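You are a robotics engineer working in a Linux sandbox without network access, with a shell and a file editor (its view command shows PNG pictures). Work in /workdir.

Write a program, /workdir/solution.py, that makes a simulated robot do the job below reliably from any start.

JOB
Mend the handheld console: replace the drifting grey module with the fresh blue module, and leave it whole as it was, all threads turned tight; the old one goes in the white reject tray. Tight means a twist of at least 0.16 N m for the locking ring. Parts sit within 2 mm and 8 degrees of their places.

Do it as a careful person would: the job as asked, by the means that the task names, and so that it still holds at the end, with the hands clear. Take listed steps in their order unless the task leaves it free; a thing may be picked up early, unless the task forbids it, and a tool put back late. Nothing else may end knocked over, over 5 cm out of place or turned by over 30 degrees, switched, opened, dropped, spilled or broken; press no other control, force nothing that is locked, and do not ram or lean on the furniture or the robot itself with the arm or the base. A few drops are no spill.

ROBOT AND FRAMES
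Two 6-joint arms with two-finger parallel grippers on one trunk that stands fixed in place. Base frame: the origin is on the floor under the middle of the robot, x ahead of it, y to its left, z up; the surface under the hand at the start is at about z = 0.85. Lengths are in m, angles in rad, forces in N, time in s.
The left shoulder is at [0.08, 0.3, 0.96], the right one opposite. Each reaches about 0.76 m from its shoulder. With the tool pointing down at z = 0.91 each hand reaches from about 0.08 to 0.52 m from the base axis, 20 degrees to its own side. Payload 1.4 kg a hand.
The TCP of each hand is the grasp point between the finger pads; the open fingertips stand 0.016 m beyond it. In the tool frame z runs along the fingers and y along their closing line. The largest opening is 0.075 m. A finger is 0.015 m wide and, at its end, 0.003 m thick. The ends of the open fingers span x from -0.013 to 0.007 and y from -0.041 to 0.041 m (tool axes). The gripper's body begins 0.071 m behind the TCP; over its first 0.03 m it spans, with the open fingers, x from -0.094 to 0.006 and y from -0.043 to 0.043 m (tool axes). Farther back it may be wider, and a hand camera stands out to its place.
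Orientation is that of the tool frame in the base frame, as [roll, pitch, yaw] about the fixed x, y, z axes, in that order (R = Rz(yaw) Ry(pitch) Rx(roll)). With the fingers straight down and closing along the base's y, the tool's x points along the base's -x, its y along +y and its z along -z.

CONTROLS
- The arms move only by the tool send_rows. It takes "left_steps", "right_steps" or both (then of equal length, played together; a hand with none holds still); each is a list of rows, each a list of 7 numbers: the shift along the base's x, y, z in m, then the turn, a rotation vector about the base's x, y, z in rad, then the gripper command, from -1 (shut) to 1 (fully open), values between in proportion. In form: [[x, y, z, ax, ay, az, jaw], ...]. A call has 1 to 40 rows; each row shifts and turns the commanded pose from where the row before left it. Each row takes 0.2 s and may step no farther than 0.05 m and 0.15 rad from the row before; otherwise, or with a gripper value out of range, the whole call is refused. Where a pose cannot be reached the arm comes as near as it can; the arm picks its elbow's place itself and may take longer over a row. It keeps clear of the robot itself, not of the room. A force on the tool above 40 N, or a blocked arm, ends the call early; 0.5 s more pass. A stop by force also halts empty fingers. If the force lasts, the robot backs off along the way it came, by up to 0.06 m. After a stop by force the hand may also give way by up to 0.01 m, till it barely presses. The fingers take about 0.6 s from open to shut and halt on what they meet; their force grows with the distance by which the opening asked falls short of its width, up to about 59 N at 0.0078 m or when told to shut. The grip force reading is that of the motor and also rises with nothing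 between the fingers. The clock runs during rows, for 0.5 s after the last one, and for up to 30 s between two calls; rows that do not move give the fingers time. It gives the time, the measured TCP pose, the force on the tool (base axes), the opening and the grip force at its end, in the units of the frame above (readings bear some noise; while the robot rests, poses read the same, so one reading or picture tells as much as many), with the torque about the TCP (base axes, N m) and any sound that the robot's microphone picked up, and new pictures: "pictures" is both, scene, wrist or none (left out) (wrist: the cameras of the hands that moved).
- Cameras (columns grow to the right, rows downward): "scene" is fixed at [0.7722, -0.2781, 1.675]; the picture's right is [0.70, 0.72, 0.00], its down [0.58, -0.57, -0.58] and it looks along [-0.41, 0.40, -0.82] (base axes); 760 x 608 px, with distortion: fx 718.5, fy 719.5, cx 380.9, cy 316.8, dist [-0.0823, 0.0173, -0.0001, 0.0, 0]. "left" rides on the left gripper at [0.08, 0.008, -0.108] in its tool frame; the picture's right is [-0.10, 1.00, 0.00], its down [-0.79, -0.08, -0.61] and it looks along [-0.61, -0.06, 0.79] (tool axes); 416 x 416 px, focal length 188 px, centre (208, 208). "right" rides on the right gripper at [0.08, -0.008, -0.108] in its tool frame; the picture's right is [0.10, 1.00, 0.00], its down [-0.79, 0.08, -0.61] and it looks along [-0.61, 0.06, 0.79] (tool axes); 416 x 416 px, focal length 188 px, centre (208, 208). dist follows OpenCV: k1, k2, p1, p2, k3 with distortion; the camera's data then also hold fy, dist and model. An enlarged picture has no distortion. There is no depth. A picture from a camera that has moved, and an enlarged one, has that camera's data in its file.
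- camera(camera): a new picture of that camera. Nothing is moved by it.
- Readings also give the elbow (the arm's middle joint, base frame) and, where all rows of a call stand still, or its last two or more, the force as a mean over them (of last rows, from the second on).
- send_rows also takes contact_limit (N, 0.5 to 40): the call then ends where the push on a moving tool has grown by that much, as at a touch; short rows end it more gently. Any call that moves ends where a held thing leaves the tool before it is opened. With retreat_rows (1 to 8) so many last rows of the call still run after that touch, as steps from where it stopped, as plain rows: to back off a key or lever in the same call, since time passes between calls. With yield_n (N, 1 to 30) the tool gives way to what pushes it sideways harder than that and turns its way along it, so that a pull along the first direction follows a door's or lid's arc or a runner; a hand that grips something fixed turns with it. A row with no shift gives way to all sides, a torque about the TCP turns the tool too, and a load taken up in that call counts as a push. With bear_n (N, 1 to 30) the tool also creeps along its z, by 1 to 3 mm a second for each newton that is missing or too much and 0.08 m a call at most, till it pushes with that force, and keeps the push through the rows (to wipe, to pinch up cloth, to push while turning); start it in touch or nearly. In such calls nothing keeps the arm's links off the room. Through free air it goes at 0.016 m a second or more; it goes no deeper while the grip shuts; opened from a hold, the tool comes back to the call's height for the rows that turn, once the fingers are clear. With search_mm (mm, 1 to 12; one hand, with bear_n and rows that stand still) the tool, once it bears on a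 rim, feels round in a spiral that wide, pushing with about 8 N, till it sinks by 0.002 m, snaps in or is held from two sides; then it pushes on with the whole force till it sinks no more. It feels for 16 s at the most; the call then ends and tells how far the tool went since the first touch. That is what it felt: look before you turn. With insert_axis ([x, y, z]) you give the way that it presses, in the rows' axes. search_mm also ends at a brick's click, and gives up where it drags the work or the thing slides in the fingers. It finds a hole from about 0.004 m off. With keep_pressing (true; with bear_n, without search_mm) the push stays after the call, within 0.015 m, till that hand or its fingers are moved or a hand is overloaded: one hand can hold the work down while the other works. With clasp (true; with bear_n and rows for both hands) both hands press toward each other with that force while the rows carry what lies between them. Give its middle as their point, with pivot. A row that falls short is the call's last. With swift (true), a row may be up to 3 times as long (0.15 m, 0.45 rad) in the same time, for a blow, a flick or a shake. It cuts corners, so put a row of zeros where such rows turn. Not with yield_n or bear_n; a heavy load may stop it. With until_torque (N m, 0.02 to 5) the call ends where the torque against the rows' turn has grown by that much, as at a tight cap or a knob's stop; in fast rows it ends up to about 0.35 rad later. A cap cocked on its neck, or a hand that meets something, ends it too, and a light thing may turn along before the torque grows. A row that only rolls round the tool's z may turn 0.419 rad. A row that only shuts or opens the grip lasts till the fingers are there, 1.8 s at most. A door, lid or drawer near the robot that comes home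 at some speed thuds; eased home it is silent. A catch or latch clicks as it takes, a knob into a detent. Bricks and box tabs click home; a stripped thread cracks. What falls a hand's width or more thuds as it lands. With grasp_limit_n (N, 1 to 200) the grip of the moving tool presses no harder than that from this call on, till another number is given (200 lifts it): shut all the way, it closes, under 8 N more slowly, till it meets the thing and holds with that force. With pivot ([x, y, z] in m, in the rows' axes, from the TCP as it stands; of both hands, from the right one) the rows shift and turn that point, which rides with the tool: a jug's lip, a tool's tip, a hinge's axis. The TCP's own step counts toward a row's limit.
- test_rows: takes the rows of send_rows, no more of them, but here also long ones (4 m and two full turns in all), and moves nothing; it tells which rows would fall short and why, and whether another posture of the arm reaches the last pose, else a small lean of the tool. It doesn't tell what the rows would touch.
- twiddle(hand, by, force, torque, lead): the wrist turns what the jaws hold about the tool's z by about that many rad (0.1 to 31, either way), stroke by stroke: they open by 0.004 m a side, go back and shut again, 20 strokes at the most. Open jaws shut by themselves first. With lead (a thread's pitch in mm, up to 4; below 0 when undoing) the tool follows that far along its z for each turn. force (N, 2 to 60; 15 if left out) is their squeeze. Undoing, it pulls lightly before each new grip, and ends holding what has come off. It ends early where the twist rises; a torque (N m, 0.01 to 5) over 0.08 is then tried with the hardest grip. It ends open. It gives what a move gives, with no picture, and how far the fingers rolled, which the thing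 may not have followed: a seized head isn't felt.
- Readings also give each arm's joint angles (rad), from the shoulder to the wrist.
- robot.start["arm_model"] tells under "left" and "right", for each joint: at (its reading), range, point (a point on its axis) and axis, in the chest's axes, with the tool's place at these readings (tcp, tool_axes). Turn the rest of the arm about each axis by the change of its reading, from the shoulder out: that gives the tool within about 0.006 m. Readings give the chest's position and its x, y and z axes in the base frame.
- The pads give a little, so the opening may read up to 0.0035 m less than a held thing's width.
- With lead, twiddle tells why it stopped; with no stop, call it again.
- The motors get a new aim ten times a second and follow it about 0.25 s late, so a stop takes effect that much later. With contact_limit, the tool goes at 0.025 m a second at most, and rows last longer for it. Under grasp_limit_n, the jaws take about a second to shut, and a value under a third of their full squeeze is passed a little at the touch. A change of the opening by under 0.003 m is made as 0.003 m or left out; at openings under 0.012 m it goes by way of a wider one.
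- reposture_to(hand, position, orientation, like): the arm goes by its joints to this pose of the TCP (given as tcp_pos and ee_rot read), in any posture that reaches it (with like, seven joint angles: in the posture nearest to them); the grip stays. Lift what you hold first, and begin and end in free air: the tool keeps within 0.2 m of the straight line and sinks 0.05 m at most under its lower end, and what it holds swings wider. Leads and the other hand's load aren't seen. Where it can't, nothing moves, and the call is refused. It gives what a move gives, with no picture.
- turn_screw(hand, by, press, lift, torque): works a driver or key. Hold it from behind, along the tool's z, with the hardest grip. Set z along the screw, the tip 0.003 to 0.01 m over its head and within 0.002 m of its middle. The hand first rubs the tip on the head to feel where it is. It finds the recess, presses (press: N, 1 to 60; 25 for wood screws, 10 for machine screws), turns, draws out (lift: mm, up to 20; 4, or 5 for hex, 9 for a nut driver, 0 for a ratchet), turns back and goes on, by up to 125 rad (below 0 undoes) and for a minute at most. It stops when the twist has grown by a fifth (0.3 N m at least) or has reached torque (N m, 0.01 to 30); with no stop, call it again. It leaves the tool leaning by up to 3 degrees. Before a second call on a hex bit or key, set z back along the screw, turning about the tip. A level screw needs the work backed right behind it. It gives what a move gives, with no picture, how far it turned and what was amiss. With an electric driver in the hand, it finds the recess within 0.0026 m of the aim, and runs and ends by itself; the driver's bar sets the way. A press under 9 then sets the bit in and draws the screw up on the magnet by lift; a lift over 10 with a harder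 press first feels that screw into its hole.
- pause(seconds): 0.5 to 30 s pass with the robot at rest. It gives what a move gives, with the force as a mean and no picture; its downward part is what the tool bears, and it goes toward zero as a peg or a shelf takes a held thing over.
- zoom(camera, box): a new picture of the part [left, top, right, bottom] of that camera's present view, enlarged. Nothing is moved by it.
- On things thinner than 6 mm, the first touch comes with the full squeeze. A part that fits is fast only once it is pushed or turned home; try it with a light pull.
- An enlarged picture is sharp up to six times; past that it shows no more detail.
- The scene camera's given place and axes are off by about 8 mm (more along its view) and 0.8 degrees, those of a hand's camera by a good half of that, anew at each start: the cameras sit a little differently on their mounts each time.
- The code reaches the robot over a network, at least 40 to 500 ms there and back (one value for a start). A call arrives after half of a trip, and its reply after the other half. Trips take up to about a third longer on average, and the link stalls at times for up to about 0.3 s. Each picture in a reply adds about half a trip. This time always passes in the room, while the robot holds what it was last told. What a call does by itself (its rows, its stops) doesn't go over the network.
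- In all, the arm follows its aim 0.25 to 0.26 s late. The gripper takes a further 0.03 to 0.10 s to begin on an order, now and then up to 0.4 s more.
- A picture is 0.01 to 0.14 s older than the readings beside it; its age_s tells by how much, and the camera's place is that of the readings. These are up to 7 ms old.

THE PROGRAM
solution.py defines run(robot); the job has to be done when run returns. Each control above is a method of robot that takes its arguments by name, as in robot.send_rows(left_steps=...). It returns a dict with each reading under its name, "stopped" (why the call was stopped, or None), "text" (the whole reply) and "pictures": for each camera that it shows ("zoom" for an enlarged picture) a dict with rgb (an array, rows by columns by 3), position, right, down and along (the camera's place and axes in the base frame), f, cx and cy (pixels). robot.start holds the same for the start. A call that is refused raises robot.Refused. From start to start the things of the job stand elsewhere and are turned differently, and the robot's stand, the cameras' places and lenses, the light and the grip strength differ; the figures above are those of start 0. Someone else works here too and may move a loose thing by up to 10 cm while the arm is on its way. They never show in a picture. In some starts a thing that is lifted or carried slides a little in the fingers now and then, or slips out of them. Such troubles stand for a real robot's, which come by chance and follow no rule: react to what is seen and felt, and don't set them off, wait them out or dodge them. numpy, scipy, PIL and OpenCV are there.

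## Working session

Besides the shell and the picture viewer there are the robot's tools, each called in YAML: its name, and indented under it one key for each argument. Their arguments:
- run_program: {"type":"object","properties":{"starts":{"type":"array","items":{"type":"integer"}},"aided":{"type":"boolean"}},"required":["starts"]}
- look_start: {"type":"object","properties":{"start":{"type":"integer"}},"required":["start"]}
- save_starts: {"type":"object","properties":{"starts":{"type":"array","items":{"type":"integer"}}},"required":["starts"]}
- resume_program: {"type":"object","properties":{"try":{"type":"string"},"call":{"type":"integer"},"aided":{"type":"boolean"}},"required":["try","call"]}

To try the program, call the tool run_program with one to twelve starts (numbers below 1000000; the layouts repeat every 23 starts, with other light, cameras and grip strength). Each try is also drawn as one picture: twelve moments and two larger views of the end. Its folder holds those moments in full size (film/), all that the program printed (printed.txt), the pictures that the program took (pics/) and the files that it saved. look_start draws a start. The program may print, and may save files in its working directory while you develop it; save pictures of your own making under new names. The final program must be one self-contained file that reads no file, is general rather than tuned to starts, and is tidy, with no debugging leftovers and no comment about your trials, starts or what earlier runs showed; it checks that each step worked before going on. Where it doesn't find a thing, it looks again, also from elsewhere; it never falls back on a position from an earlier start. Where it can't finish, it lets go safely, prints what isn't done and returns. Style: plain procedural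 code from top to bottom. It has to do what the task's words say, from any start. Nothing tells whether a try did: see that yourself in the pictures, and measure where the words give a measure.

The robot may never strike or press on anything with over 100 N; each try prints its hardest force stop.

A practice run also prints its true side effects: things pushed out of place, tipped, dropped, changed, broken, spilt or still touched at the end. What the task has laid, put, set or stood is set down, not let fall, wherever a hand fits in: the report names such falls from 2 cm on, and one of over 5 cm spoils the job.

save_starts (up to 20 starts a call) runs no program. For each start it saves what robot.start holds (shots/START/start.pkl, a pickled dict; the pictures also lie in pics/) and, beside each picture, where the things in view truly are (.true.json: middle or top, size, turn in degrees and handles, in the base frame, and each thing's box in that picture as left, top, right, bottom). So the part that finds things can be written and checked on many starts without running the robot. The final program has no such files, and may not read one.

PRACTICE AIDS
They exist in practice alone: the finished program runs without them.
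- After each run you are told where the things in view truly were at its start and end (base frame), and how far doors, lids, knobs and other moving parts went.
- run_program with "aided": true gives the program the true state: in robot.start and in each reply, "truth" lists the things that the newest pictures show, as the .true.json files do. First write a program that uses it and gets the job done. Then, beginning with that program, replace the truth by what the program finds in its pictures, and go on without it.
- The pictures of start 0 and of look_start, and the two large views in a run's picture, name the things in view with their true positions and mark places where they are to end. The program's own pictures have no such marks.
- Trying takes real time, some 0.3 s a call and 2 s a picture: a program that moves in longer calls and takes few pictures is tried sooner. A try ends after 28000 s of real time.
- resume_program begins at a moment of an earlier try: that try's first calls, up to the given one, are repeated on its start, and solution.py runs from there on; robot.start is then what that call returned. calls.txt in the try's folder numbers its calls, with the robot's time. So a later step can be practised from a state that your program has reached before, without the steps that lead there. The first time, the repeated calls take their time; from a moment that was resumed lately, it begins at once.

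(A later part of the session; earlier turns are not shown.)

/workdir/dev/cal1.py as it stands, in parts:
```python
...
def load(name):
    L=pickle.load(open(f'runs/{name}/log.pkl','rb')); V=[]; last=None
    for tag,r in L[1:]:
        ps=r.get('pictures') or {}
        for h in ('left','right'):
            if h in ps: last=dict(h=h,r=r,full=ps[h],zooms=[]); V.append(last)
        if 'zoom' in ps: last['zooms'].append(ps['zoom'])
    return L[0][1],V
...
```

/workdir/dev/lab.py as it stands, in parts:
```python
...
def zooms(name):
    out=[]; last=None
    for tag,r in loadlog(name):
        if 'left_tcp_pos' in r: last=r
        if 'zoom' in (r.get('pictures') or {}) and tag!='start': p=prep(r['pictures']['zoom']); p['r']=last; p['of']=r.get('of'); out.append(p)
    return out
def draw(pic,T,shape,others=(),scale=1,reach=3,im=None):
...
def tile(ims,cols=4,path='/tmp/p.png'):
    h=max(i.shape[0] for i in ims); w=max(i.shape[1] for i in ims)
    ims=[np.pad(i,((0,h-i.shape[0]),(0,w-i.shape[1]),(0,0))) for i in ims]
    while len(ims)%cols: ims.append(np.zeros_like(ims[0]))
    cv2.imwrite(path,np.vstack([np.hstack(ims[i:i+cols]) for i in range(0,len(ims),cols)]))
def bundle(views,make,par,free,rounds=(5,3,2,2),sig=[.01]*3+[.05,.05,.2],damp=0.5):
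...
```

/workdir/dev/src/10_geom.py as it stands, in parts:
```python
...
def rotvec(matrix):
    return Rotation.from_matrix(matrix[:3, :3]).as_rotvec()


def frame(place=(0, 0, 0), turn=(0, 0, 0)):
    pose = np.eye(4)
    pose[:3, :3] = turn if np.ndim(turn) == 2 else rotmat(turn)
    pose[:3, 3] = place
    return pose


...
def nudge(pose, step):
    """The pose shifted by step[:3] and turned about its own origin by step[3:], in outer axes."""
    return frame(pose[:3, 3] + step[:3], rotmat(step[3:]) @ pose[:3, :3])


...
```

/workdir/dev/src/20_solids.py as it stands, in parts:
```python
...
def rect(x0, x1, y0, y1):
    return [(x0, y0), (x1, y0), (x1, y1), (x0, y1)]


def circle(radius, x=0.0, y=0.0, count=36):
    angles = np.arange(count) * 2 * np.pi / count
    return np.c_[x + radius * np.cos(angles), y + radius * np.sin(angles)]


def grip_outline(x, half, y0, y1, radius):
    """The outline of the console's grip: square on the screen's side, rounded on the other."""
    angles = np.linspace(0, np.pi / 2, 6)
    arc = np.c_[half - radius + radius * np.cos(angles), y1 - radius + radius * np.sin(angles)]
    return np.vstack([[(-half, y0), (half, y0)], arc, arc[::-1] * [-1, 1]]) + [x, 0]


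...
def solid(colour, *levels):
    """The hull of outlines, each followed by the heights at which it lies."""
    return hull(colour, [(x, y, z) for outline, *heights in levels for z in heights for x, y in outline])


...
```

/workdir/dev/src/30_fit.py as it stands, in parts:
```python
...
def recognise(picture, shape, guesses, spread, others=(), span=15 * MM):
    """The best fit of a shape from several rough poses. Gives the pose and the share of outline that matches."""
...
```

View /tmp/p.png

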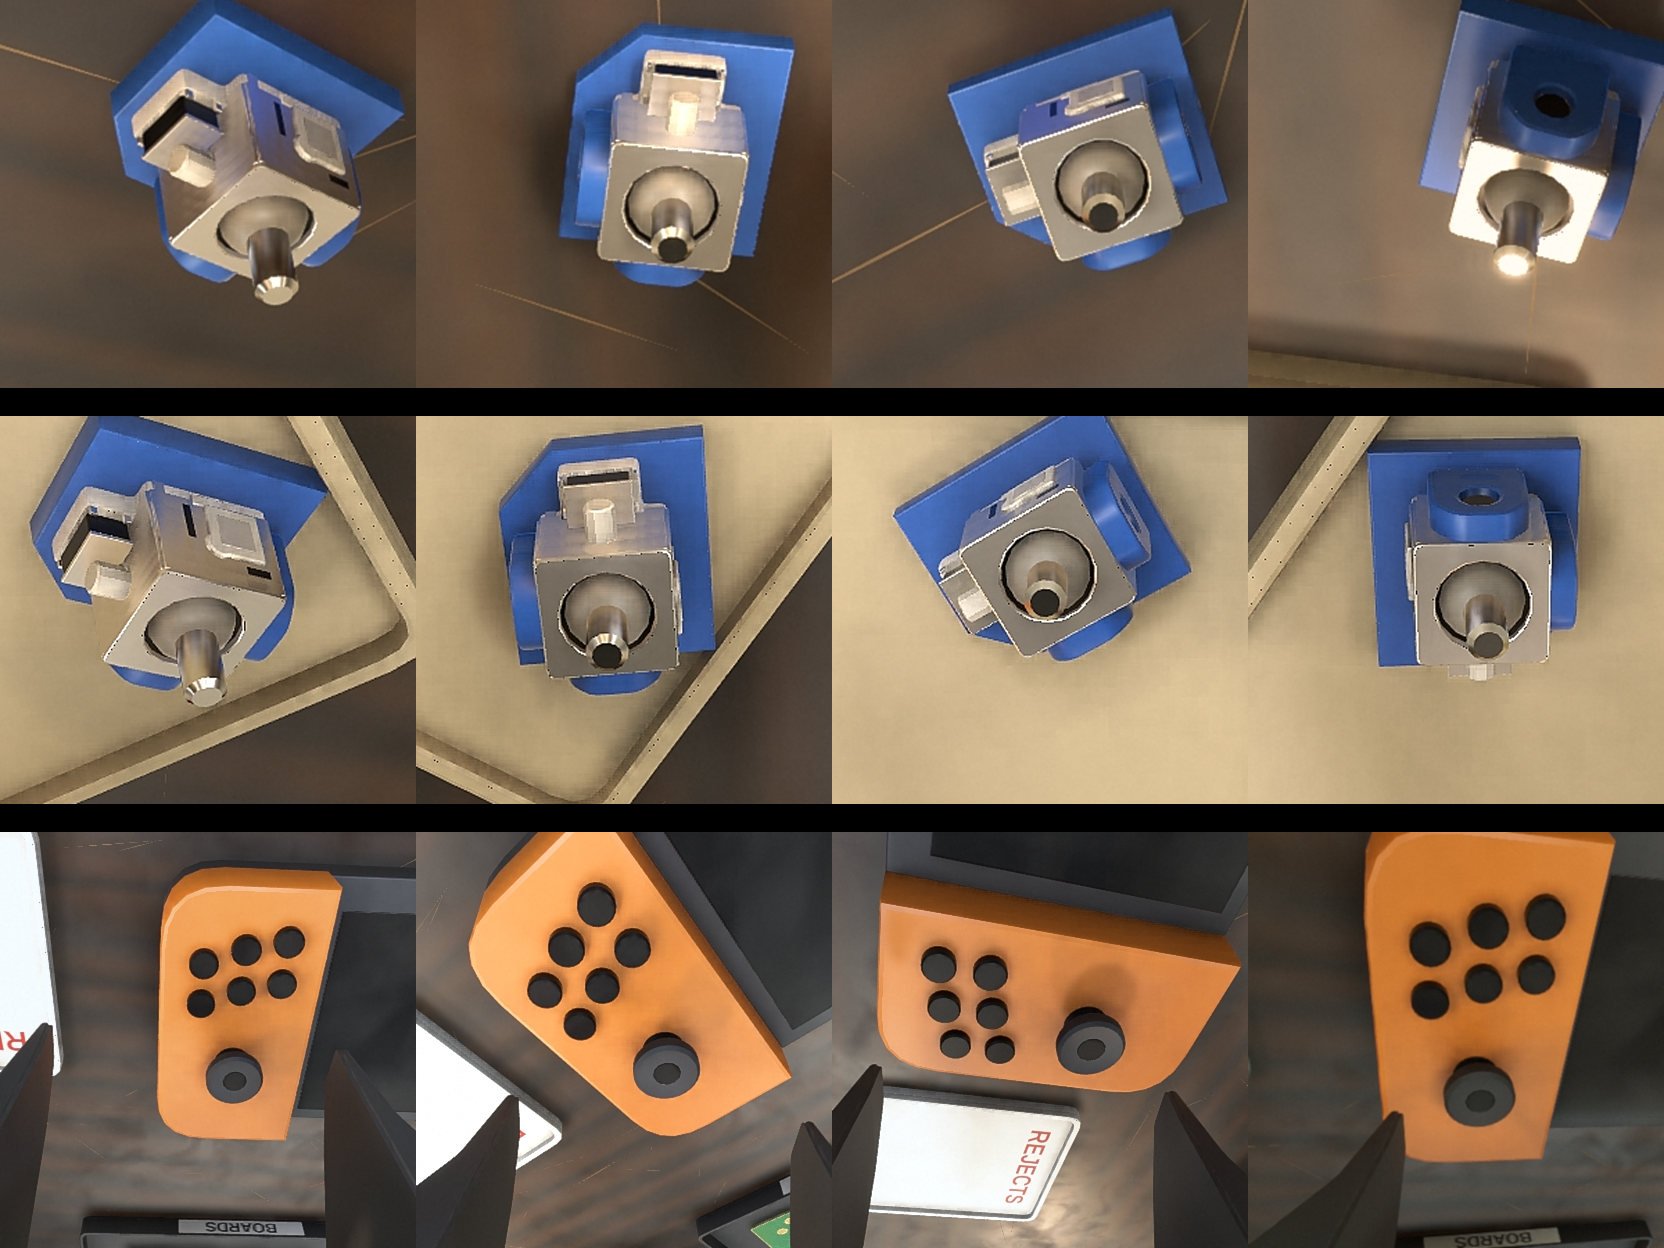

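```bash
cd /workdir; cat > dev/cal12.py <<'E'
exec(open('/workdir/dev/lab.py').read())
# origin: centre of right grip at z=0.864
P0=dict(hx=50,y0=-26.66,y1=27,r=17.6,zt=20.3,zb=-8,ch=1,bx0=-32,bx1=-19,by=14,by0=0,br=4.6,bz=23,sx=20,sy=0,sr=9.5,sz0=28,sz1=31.5,tr=4.4)
def grip(p):
    o=grip_outline(0,p['hx'],p['y0'],p['y1'],p['r'])*[1,-1]; o2=grip_outline(0,p['hx']-p['ch'],p['y0']+p['ch'],p['y1']-p['ch'],p['r']-p['ch'])*[1,-1]
    zt=p['zt']
    return [solid('orange',(o,p['zb'],zt-p['ch']),(o2,zt))]+[solid('dark',(circle(p['br'],x,p['by0']+y,16),zt,p['bz'])) for x in (p['bx0'],p['bx1']) for y in (-p['by'],0,p['by'])]+[
      solid('dark',(circle(p['sr'],p['sx'],p['sy']),p['sz0'],p['sz1'])),solid('dark',(circle(p['tr'],p['sx'],p['sy'],16),zt,p['sz0'])),solid('metal',(rect(-50,50,27,150),-14,3))]
views=[]
for name in ('014_start0','014_start23','014_start5','014_start16'):
    for pic in zooms(name):
        if pic['of']!='right' or pic['f']>600: continue
        G=frame([0.42,-0.071,0.864])
        T,q=recognise(pic,grip(P0)[:1]+grip(P0)[-1:],[nudge(G,[0,0,0,0,0,a]) for a in (-.1,-.05,0,.05,.1)],[.01]*3+[.05]*3,span=20*MM)
        T,q,A=fit([pic],grip(P0),T,[.01]*3+[.1]*3,reach=5*MM)
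        print(name,round(q,2),T[:3,3],rotvec(T)/DEG)
        views.append(dict(pics=[pic],T=T))
par=bundle(views,grip,P0,[k for k in P0 if k not in ('hx','y1','zt','tr')],rounds=(12,10,8,5,3,2,2))
tile([draw(v['pics'][0],v['T'],grip(par)) for v in views[:12]],4)
E
python3 dev/cal12.py
```

```text
014_start0 0.59 [ 0.413  -0.062   0.8679] [2.386  2.0577 3.9278]
014_start0 0.5 [ 0.4154 -0.0623  0.866 ] [ 1.815  -1.7448  4.8155]
014_start0 0.53 [ 0.4168 -0.0591  0.8669] [1.6317 0.6013 3.6728]
014_start23 0.54 [ 0.4155 -0.0686  0.8651] [2.6916 0.1045 3.6098]
014_start23 0.55 [ 0.4158 -0.0653  0.866 ] [ 3.3463 -3.0952  4.1506]
014_start23 0.53 [ 0.4152 -0.0636  0.8664] [1.8615 0.5478 3.3068]
014_start5 0.31 [ 0.423  -0.062   0.8647] [ 0.7594  0.2488 -1.9108]
014_start5 0.48 [ 0.42   -0.0654  0.8746] [-0.0255 -2.2968 -1.3007]
014_start5 0.57 [ 0.423  -0.0616  0.8774] [ 0.5964 -0.4596 -1.6703]
014_start16 0.6 [ 0.4213 -0.0683  0.8631] [-2.1866 -0.5017  0.5088]
014_start16 0.54 [ 0.4191 -0.0692  0.8642] [-1.3782 -0.3274  0.731 ]
014_start16 0.56 [ 0.42   -0.0682  0.8653] [-0.7325 -1.5915  0.9143]
rc 12 median|r| 0.623 q [0.31 0.52 0.54 0.59]
rc 10 median|r| 0.474 q [0.35 0.58 0.6  0.64]
rc 8 median|r| 0.379 q [0.35 0.65 0.67 0.72]
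rc 5 median|r| 0.229 q [0.34 0.67 0.71 0.74]
rc 3 median|r| 0.179 q [0.32 0.71 0.74 0.76]
rc 2 median|r| 0.157 q [0.33 0.71 0.75 0.76]
rc 2 median|r| 0.158 q [0.33 0.71 0.75 0.76]
y0=-26.87(0.05) r=17.55(0.08) zb=-1.30(0.24) ch=1.84(0.12) bx0=-30.91(0.04) bx1=-19.95(0.05) by=12.97(0.04) by0=0.11(0.04) br=4.53(0.02) bz=21.91(0.14) sx=12.06(0.07) sy=0.15(0.06) sr=9.84(0.03) sz0=27.54(0.16) sz1=30.89(0.12)
```

View /tmp/p.png

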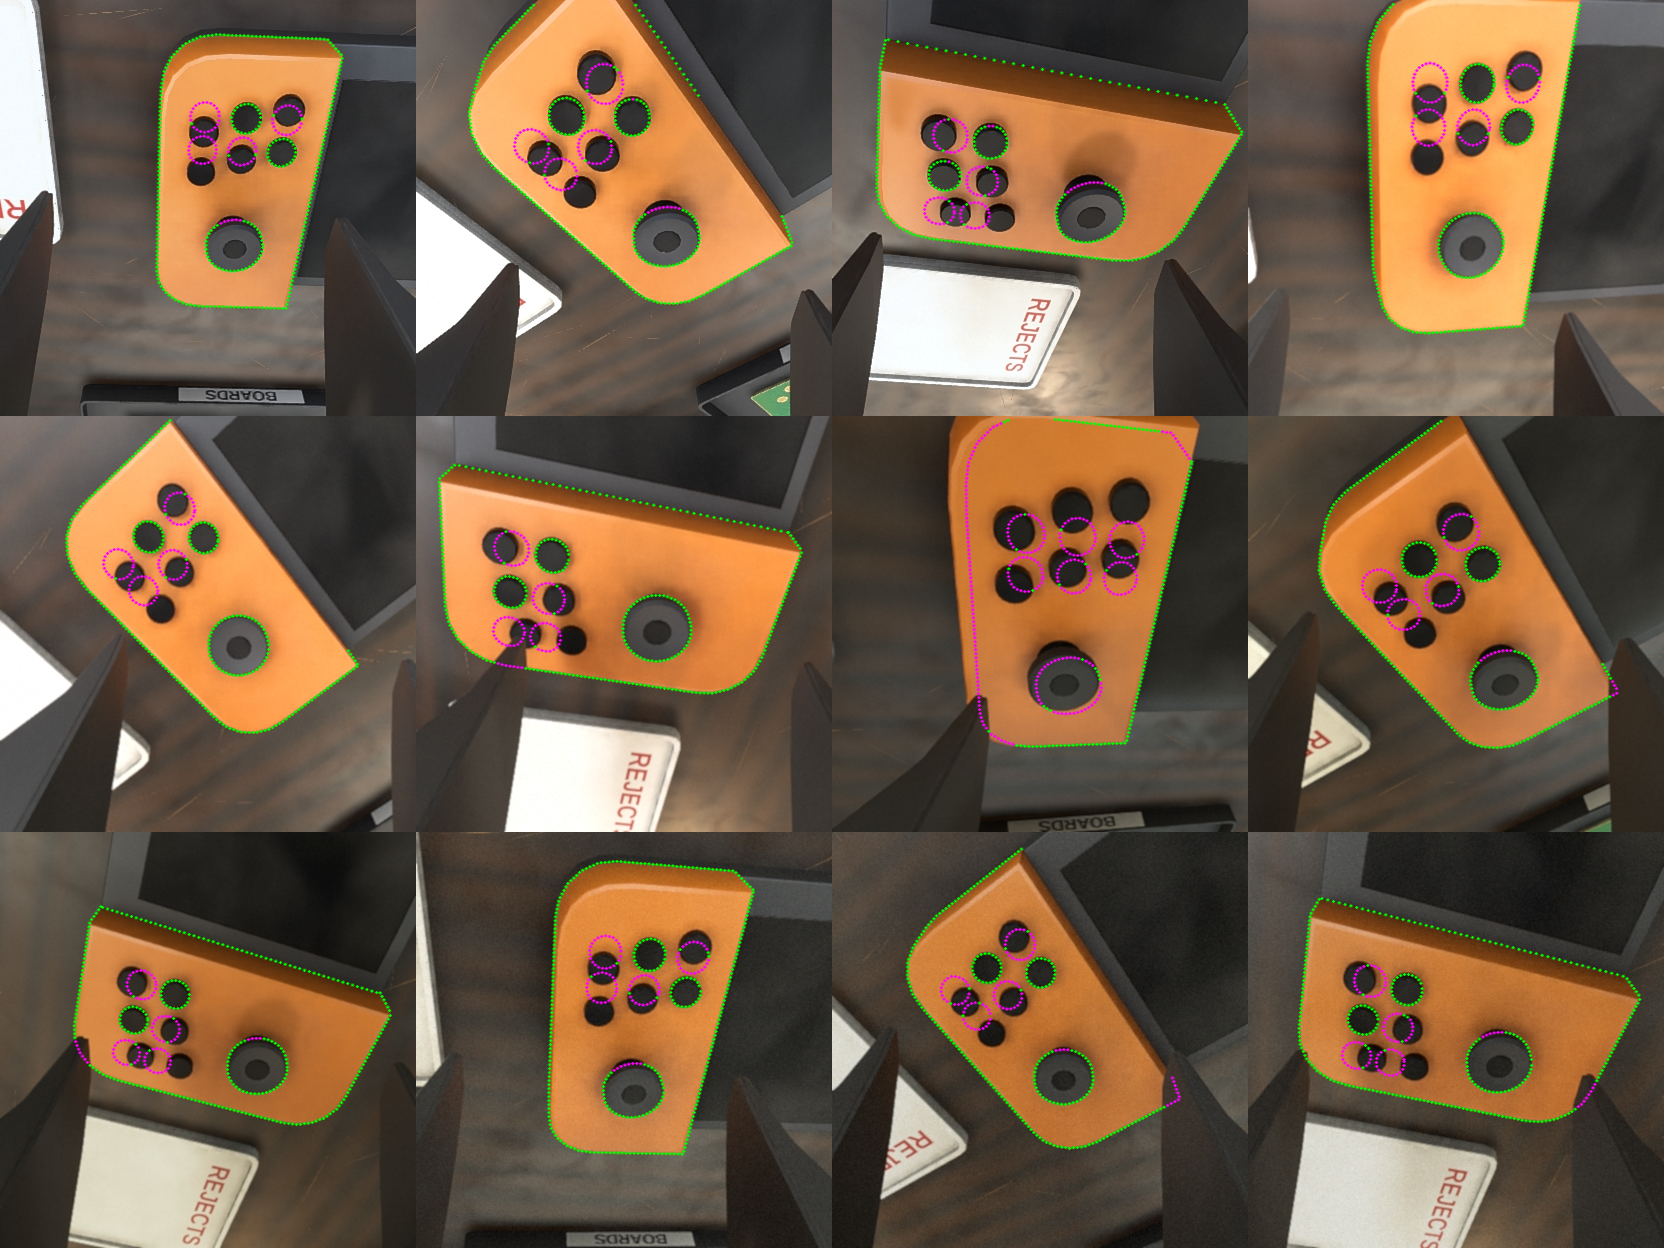

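```bash
cd /workdir; cat > dev/cal12.py <<'E'
exec(open('/workdir/dev/lab.py').read())
# origin: centre of right grip at z=0.864
P0=dict(hx=50,y0=-26.8,y1=27,r=17.6,zt=20.3,zb=-1,ch=1.2,br=4.5,bz=22,sx=12,sy=0,sr=9.85,sz0=27.8,sz1=31.2,tr=4.4,tb=7,
 x0=-33,y0_=13,x1=-31,y1_=0,x2=-27,y2_=-13,x3=-20,y3_=13,x4=-18,y4_=0,x5=-14,y5_=-13)
def grip(p):
    o=grip_outline(0,p['hx'],p['y0'],p['y1'],p['r'])*[1,-1]; o2=grip_outline(0,p['hx']-p['ch'],p['y0']+p['ch'],p['y1']-p['ch'],p['r']-p['ch'])*[1,-1]
    zt=p['zt']
    return [solid('orange',(o,p['zb'],zt-p['ch']),(o2,zt))]+[solid('dark',(circle(p['br'],p['x%d'%i],p['y%d_'%i],16),zt,p['bz'])) for i in range(6)]+[
      solid('dark',(circle(p['sr'],p['sx'],p['sy']),p['sz0'],p['sz1'])),solid('dark',(circle(p['tb'],p['sx'],p['sy'],24),zt),(circle(p['tr'],p['sx'],p['sy'],24),p['sz0'])),solid('metal',(rect(-50,50,27,150),-14,3))]
views=[]
for name in ('014_start0','014_start23','014_start5','014_start16'):
    for pic in zooms(name):
        if pic['of']!='right' or pic['f']>600: continue
        G=frame([0.42,-0.071,0.864])
        T,q=recognise(pic,grip(P0),[nudge(G,[0,0,0,0,0,a]) for a in (-.1,-.05,0,.05,.1)],[.01]*3+[.05]*3,span=20*MM)
        T,q,A=fit([pic],grip(P0),T,[.01]*3+[.1]*3,reach=5*MM)
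        print(name,round(q,2),T[:3,3],rotvec(T)/DEG)
        views.append(dict(pics=[pic],T=T))
par=bundle(views,grip,P0,[k for k in P0 if k not in ('hx','y1','zt','tr')],rounds=(12,10,8,5,3,2,2))
tile([draw(v['pics'][0],v['T'],grip(par)) for v in views[:12:3]],4)
E
python3 dev/cal12.py
```

```text
014_start0 0.87 [ 0.4113 -0.0629  0.8694] [0.9507 0.5963 3.4831]
014_start0 0.82 [ 0.4143 -0.0615  0.8683] [1.2704 0.5129 3.6278]
014_start0 0.83 [ 0.4167 -0.0588  0.8675] [1.6522 1.0378 3.557 ]
014_start23 0.79 [ 0.4149 -0.0694  0.866 ] [ 0.9778 -0.3932  3.4065]
014_start23 0.79 [ 0.4151 -0.065   0.8681] [ 1.7977 -0.0596  3.3108]
014_start23 0.81 [ 0.4152 -0.0636  0.8667] [1.4714 0.501  3.3654]
014_start5 0.77 [ 0.4099 -0.0665  0.8768] [ 0.4751  0.2975 -1.9152]
014_start5 0.41 [ 0.4289 -0.0691  0.8665] [ 1.6428 -1.584  -1.4207]
014_start5 0.83 [ 0.423  -0.0615  0.8777] [ 0.0721 -0.0339 -1.7717]
014_start16 0.83 [ 0.4193 -0.0688  0.8649] [-1.5884 -0.8117  0.6201]
014_start16 0.81 [ 0.4183 -0.0688  0.8652] [-1.3474 -0.7096  0.8995]
014_start16 0.82 [ 0.42   -0.0681  0.8657] [-1.1621 -1.1084  0.7722]
rc 12 median|r| 0.251 q [0.42 0.8  0.82 0.86]
rc 10 median|r| 0.218 q [0.44 0.98 0.99 1.  ]
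rc 8 median|r| 0.203 q [0.42 0.98 0.98 1.  ]
rc 5 median|r| 0.188 q [0.41 0.97 0.98 1.  ]
rc 3 median|r| 0.179 q [0.41 0.97 0.98 1.  ]
rc 2 median|r| 0.17 q [0.4  0.97 0.98 1.  ]
rc 2 median|r| 0.17 q [0.41 0.97 0.98 1.  ]
y0=-26.84(0.04) r=17.64(0.08) zb=-1.19(0.24) ch=1.84(0.10) br=4.52(0.01) bz=21.89(0.08) sx=12.01(0.06) sy=0.17(0.04) sr=9.85(0.03) sz0=27.63(0.14) sz1=30.86(0.10) tb=6.81(0.06) x0=-33.95(0.04) y0_=13.09(0.04) x1=-30.93(0.04) y1_=0.16(0.04) x2=-25.96(0.04) y2_=-12.83(0.04) x3=-19.99(0.04) y3_=13.09(0.04) x4=-17.00(0.04) y4_=0.14(0.04) x5=-12.02(0.05) y5_=-12.81(0.04)
```

View /tmp/p.png

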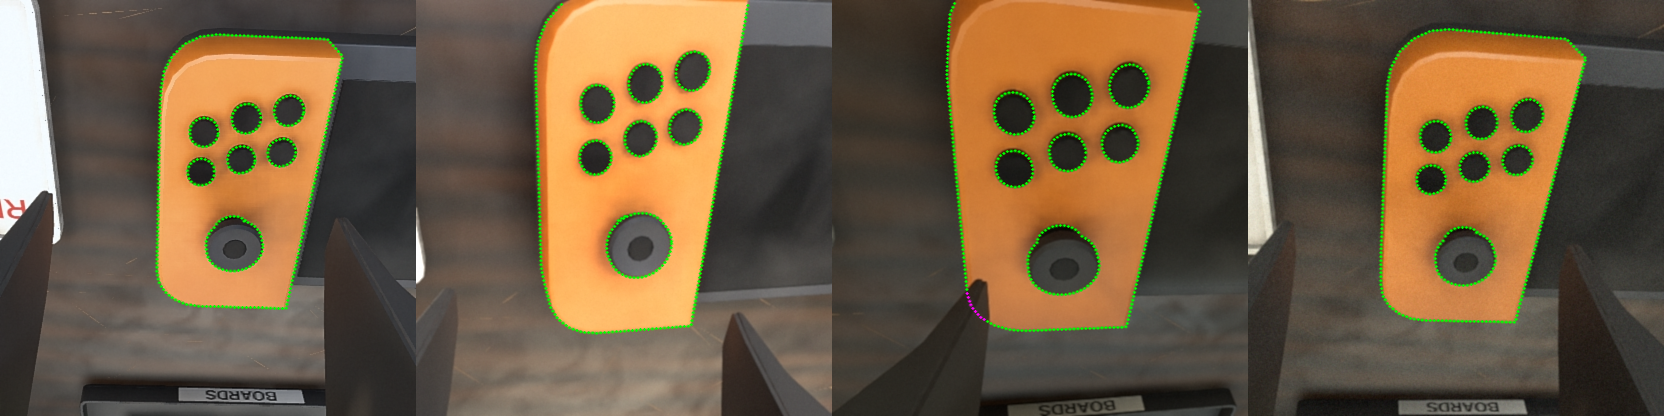

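```bash
cd /workdir
python3 dev/cal9.py 2>&1 | grep -E "^0|^  (   |c  |j  |wbs)" | cut -c1-150; python3 - <<'E'
import pickle,json,glob,numpy as np
s=pickle.load(open('/workdir/shots/0/start.pkl','rb'))
print([k for k in s]); 
for h in ('left','right'):
    m=s['arm_model'][h]; print(h,{k:np.round(v,3).tolist() for k,v in m.items()})
print({k:(v if k!='rgb' else v.shape) for k,v in s['pictures']['scene'].items()})
print({k:(v if k!='rgb' else v.shape) for k,v in s['pictures']['left'].items()})
L=pickle.load(open('/workdir/runs/018_start0/log.pkl','rb'))
z=[r for t,r in L if 'zoom' in (r.get('pictures') or {})][0]; print([k for k in z], z['text'][:400]); print({k:(v if k!='rgb' else v.shape) for k,v in z['pictures']['zoom'].items()})
print([ (pickle.load(open(f'/workdir/shots/{i}/start.pkl','rb'))['chest position']) for i in range(0,20,3)])
E
```

```text
014_start0
      cost 45 rms [0.6 0.6 0.5 5.2 3.4 3.1] dq [  0.   -0.6   5.4  25.   -3.1 -81.5] mnt [ 3.9  1.9 -3.6  2.6 -2.1  0.4] w [-6.8  1.8 -0.   0.   0.   
  c   cost 46 rms [0.7 0.5 0.5 5.2 3.4 3.2] dq [  0.   -1.1   4.2  26.7  -2.7 -82.2] mnt [ 4.   2.  -3.1  4.  -2.1  0.3] w [-7.   2.1 -0.   0.   0.   
  j   cost 46 rms [0.7 0.5 0.5 5.1 3.4 3.1] dq [ -0.   -1.1   7.   24.3  -3.2 -82.5] mnt [ 4.   1.8 -3.8  2.5 -2.2  0.4] w [-7.   1.9  0.   0.   0.   
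  wbs cost 16 rms [0.3 0.3 0.2 3.6 2.7 0.8] dq [ -0.1  -3.2   6.9  34.5  -3.7 -88.4] mnt [ 3.4  1.7 -6.   1.7 -2.6  0.5] w [-9.3  3.1  3.1  2.3  8.  -
014_start23
      cost 47 rms [0.4 0.7 0.5 5.5 4.9 3. ] dq [ -0.2   1.6  10.7  18.7  -4.7 -91.3] mnt [-2.8  0.  -1.9 -2.  -1.8  0.9] w [-6.8  1.   0.   0.   0.  -
  c   cost 45 rms [0.4 0.7 0.5 5.4 5.1 3.2] dq [ -0.2   3.2   8.7  20.5  -4.9 -90.7] mnt [-2.6 -0.  -1.9 -1.8 -1.8  0.9] w [-6.8  0.8  0.   0.   0.  -
  j   cost 46 rms [0.3 0.7 0.6 5.5 5.  2.9] dq [ -0.1   1.   11.6  18.7  -4.4 -87.8] mnt [-2.7  0.3 -1.9 -1.8 -1.9  0.8] w [-7.   1.1  0.   0.   0.  -
  wbs cost 20 rms [0.2 0.1 0.3 4.8 4.1 1.3] dq [ -0.1   4.7   3.3  23.5 -15.1 -85.3] mnt [-3.1  0.6 -2.5 -2.7 -1.3  0.6] w [-6.9 -1.   1.2 -9.5  6.   
014_start5
      cost 41 rms [0.4 0.6 0.4 4.5 2.4 3.6] dq [ 0.1 -7.  15.4 13.1 22.1 45.2] mnt [-4.4 -5.9  2.8  0.9  4.7  1.1] w [-5.3  1.9  0.   0.   0.   3.8]  
  c   cost 40 rms [0.5 0.6 0.4 4.5 2.1 3.3] dq [ 0.1 -9.1 17.8 11.5 22.4 45.6] mnt [-4.5 -5.9  3.   0.8  6.   1.1] w [-5.3  2.   0.   0.   0.   4. ]  
  j   cost 43 rms [0.4 0.7 0.5 4.5 2.4 3.6] dq [ 0.1 -7.  16.  12.4 22.1 46.5] mnt [-4.4 -5.8  2.6  0.9  4.9  1.1] w [-5.3  1.8  0.   0.   0.   5.1]  
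  wbs cost 14 rms [0.3 0.3 0.1 3.5 1.6 1.2] dq [ 0.1  4.3  0.6 16.5 18.7 48.4] mnt [-5.  -5.8  0.5  1.2  5.2  1. ] w [-3.1  0.2  1.5 -4.7  2.6  7.7] b
014_start16
      cost 47 rms [0.7 0.6 0.3 6.  4.4 2.7] dq [  0.   -3.4  12.9 -33.4  -6.9   8.5] mnt [-0.6  0.3 -6.6 -5.9  2.1 -0.2] w [ 4.3 -2.   0.   0.   0.   
  c   cost 44 rms [0.6 0.5 0.3 6.2 4.6 2.9] dq [  0.   -5.1  14.1 -33.8  -6.8   8. ] mnt [-0.5  0.3 -6.3 -6.4  2.9 -0.2] w [ 3.8 -1.7  0.   0.   0.   
  j   cost 48 rms [0.7 0.6 0.3 6.1 4.4 2.8] dq [  0.   -4.2  13.8 -33.6  -6.7   8.9] mnt [-0.6  0.4 -6.4 -5.8  2.  -0.2] w [ 4.1 -1.8  0.   0.   0.   
  wbs cost 17 rms [0.2 0.2 0.2 4.8 3.  1.2] dq [ -0.2  -6.1  -3.7 -12.8  -9.3  -1. ] mnt [-1.2 -0.2 -3.  -6.   1.9  0. ] w [ 3.9 -2.1  1.8 -1.8  2.6 -
['stopped', 'text', 'clock', 'left_tcp_pos', 'left_ee_rot', 'left_ft_force', 'left_ft_torque', 'left_gripper_width', 'left_finger_force', 'left_joint angles', 'left_elbow', 'right_tcp_pos', 'right_ee_rot', 'right_ft_force', 'right_ft_torque', 'right_gripper_width', 'right_finger_force', 'right_joint angles', 'right_elbow', 'chest position', 'chest axes', 'pictures', 'arm_model']Traceback (most recent call last):
  File "<stdin>", line 5, in <module>
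    return _wrapfunc(a, 'round', decimals=decimals, out=out)
    return _wrapit(obj, method, *args, **kwds)
    result = getattr(arr, method)(*args, **kwds)
numpy._core._exceptions._UFuncOutputCastingError: Cannot cast ufunc 'multiply' output from dtype('float64') to dtype('bool') with casting rule 'same_kind'
```

```bash
cd /workdir; python3 - <<'E'
import json,glob,numpy as np
for s in range(20):
    T={}
    for f in glob.glob(f'/workdir/shots/{s}/pics/*.true.json'):
        d=json.load(open(f))
        for t in (d if isinstance(d,list) else d.get('things',d)):
            if 'centre' in t: T[t['name']]=t
    if s==0: print(T['rubber stamp']); print(T['white reject tray'] if 'white reject tray' in T else list(T))
    c=np.array(T['handheld console']['centre'])
    print(s,c[:2],'; '.join('%s(%d,%d,top%d)'%(n.split()[-1],*(1e3*(np.array(t['centre'])-c)[:2]),1e3*(t['foot_top_z'][1]-.85)) for n,t in T.items() if t['centre'][0]<0.64 and 'console' not in n and 'reject' not in n and 'spares' not in n and 'drifting' not in n and 'ring' not in n and t['centre'][0]>0.2 and abs(t['centre'][1])<0.55))
E
```

```text
{'name': 'rubber stamp', 'centre': [0.615, 0.335, 0.889], 'size': [0.062, 0.032, 0.078], 'yaw': -90.0, 'tilt': 0, 'foot_top_z': [0.85, 0.928], 'handles': [[0.615, 0.335, 0.911]]}
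{'name': 'white reject tray', 'centre': [0.41, -0.185, 0.853], 'size': [0.09, 0.1, 0.007], 'yaw': -90.0, 'tilt': 0, 'foot_top_z': [0.85, 0.857]}Traceback (most recent call last):
  File "<stdin>", line 10, in <module>
  File "<stdin>", line 10, in <genexpr>
KeyError: 'foot_top_z'
```

```bash
cd /workdir; python3 - <<'E'
import pickle,json,glob,numpy as np
s=pickle.load(open('/workdir/shots/0/start.pkl','rb'))
for h in ('left','right'):
    m=s['arm_model'][h]; print(h,m)
print({k:(v if k!='rgb' else v.shape) for k,v in s['pictures']['scene'].items()})
print({k:(v if k!='rgb' else v.shape) for k,v in s['pictures']['left'].items()})
L=pickle.load(open('/workdir/runs/018_start0/log.pkl','rb'))
z=[r for t,r in L if 'zoom' in (r.get('pictures') or {})][0]; print([k for k in z], z['text'][:400]); print({k:(v if k!='rgb' else v.shape) for k,v in z['pictures']['zoom'].items()})
print([ (pickle.load(open(f'/workdir/shots/{i}/start.pkl','rb'))['chest position']) for i in range(0,20,3)])
for s in range(20):
    T={}
    for f in glob.glob(f'/workdir/shots/{s}/pics/*.true.json'):
        d=json.load(open(f))
        for t in (d if isinstance(d,list) else d.get('things',d)):
            if 'centre' in t and 'foot_top_z' in t: T[t['name']]=t
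    c=np.array(T['handheld console']['centre'])
    print(s,c[:2],'; '.join('%s(%d,%d,h%d)'%(n.split()[-1],*(1e3*(np.array(t['centre'])-c)[:2]),1e3*(t['foot_top_z'][1]-.85)) for n,t in T.items() if t['centre'][0]-c[0]<0.21 and 'console' not in n and 'reject' not in n and 'spares' not in n and 'drifting' not in n and 'ring' not in n and t['centre'][0]>0.2 and abs(t['centre'][1])<0.55 and 'main' not in n))
E
```

```text
left {'at': [-0.00157, 0.46496, 0.0, 1.62717, 1.04545, 1.57848, -0.00471], 'range': [[-2.58309, 3.01942], [-1.53589, 2.05949], [0.0, 0.0], [0.03491, 3.05433], [-1.53589, 1.53589], [0.03491, 3.10669], [-2.05949, 2.05949]], 'point': [[0.06, 0.3, -0.0409], [0.08, 0.3, 0.0], [0.08, 0.3, 0.0], [0.1984, 0.3002, 0.236], [0.4407, 0.3006, 0.166], [0.4805, 0.3006, 0.0921], [0.4411, 0.3009, 0.0567]], 'axis': [[0.0, 0.0, -1.0], [-0.0015, 1.0, 0.0], [0.0, 0.0, 0.0], [-0.0015, 1.0, 0.0], [-0.0015, 1.0, 0.0], [1.0, 0.0015, 0.0039], [-0.0039, -0.0078, 1.0]], 'slides': [False, False, False, False, False, False, False], 'tcp': [0.3977, 0.302, -0.0745], 'tool_axes': [[-1.0, 0.0031, -0.0039], [0.0031, 1.0, 0.0078], [0.0039, 0.0078, -1.0]]}
right {'at': [-0.00489, 0.46722, 0.0, 1.62787, 1.04353, 1.56504, -0.00559], 'range': [[-2.58309, 3.01942], [-1.53589, 2.05949], [0.0, 0.0], [0.03491, 3.05433], [-1.53589, 1.53589], [0.03491, 3.10669], [-2.05949, 2.05949]], 'point': [[0.06, -0.3, -0.0409], [0.08, -0.3001, 0.0], [0.08, -0.3001, 0.0], [0.1989, -0.3007, 0.2357], [0.441, -0.3019, 0.165], [0.4808, -0.3021, 0.0911], [0.4414, -0.3017, 0.0557]], 'axis': [[0.0, 0.0, 1.0], [0.0049, 1.0, 0.0], [0.0, 0.0, 0.0], [0.0049, 1.0, 0.0], [0.0049, 1.0, 0.0], [-1.0, 0.0049, -0.0029], [0.0029, 0.0058, -1.0]], 'slides': [False, False, False, False, False, False, False], 'tcp': [0.3978, -0.3009, -0.0754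], 'tool_axes': [[-1.0, -0.0007, -0.0029], [-0.0007, 1.0, 0.0058], [0.0029, 0.0058, -1.0]]}
{'position': array([ 0.7722, -0.2781,  1.675 ]), 'right': array([0.6983, 0.7158, 0.    ]), 'down': array([ 0.5839, -0.5697, -0.5783]), 'along': array([-0.414 ,  0.4039, -0.8158]), 'f': 718.5, 'cx': 380.9, 'cy': 316.8, 'fy': 719.5, 'dist': array([-0.0823,  0.0173, -0.0001,  0.    ,  0.    ]), 'model': 'radial', 'age_s': 0.104, 'rgb': (608, 760, 3)}
{'position': array([0.3173, 0.3093, 0.993 ]), 'right': array([0.1   , 0.995 , 0.0075]), 'down': array([ 0.7848, -0.0835,  0.6142]), 'along': array([ 0.6117, -0.0555, -0.7891]), 'f': 187.7, 'cx': 208.0, 'cy': 208.0, 'age_s': 0.032, 'rgb': (416, 416, 3)}
['stopped', 'text', '3.35 times; it has an f, cx and cy of its own', 'truth', 'pictures', 'of'] 3.35 times; it has an f, cx and cy of its own
{'position': array([0.3187, 0.1332, 0.9807]), 'right': array([ 0.1547,  0.9736, -0.1682]), 'down': array([0.477 , 0.0755, 0.8757]), 'along': array([ 0.8653, -0.2157, -0.4526]), 'f': 629.6, 'cx': 151.0, 'cy': 436.1, 'age_s': 0.05, 'rgb': (416, 416, 3)}
[[0.0, -0.0, 0.9599], [-0.0001, -0.0001, 0.9602], [-0.0, 0.0001, 0.96], [-0.0001, 0.0001, 0.96], [-0.0001, -0.0, 0.9601], [0.0, -0.0001, 0.9601], [0.0001, 0.0, 0.96]]
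0 [0.42 0.02] module(101,271,h22); stamp(195,315,h78); brush(175,-220,h34); ticket(166,430,h0)
1 [0.47 0.02] module(-97,64,h22); brush(175,-220,h34); stamp(195,315,h78); ticket(167,430,h0)
2 [0.47 0.02] module(-24,300,h22); brush(175,-220,h34); stamp(195,315,h78); ticket(167,430,h0)
3 [0.42 0.07] module(93,-11,h22); stamp(195,315,h78); brush(175,-220,h34); ticket(166,430,h0)
4 [0.47 0.12] module(89,93,h22); stamp(195,315,h78); brush(175,-220,h34)
5 [0.42 0.02] module(33,296,h22); stamp(195,315,h78); brush(175,-220,h34)
6 [0.47 0.02] module(-96,65,h22); brush(175,-220,h34); stamp(195,315,h78); ticket(167,430,h0)
7 [0.47 0.02] module(-8,306,h22); brush(175,-220,h34); stamp(195,315,h78)
8 [0.42 0.12] module(89,87,h22); stamp(195,315,h78); brush(175,-220,h34)
9 [ 0.42 -0.03] module(88,272,h22); brush(175,-220,h34); ticket(166,430,h0); stamp(195,314,h78)
10 [0.47 0.07] module(-21,249,h26); stamp(195,315,h78); brush(175,-220,h34); ticket(167,430,h0)
11 [0.47 0.12] module(-102,-59,h22); stamp(195,315,h78); brush(175,-220,h34)
12 [ 0.47 -0.03] module(-90,111,h22); brush(175,-220,h34); stamp(195,314,h78)
13 [0.47 0.07] module(-90,207,h22); stamp(195,315,h78); brush(175,-220,h34); ticket(167,430,h0)
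14 [0.42 0.02] module(-89,-155,h22); stamp(195,315,h78); brush(175,-220,h34); ticket(166,430,h0)
15 [ 0.42 -0.03] module(97,108,h22); brush(175,-220,h34); stamp(195,314,h78)
16 [0.42 0.02] module(-83,119,h22); stamp(195,315,h78); brush(175,-220,h34); ticket(166,430,h0)
17 [0.47 0.02] module(-92,11,h22); brush(175,-220,h34); stamp(195,315,h78); ticket(167,430,h0)
18 [0.47 0.07] module(-86,1,h22); stamp(195,315,h78); brush(175,-220,h34); ticket(167,430,h0)
19 [0.47 0.07] module(-63,301,h22); stamp(195,315,h78); brush(175,-220,h34); ticket(167,430,h0)
```

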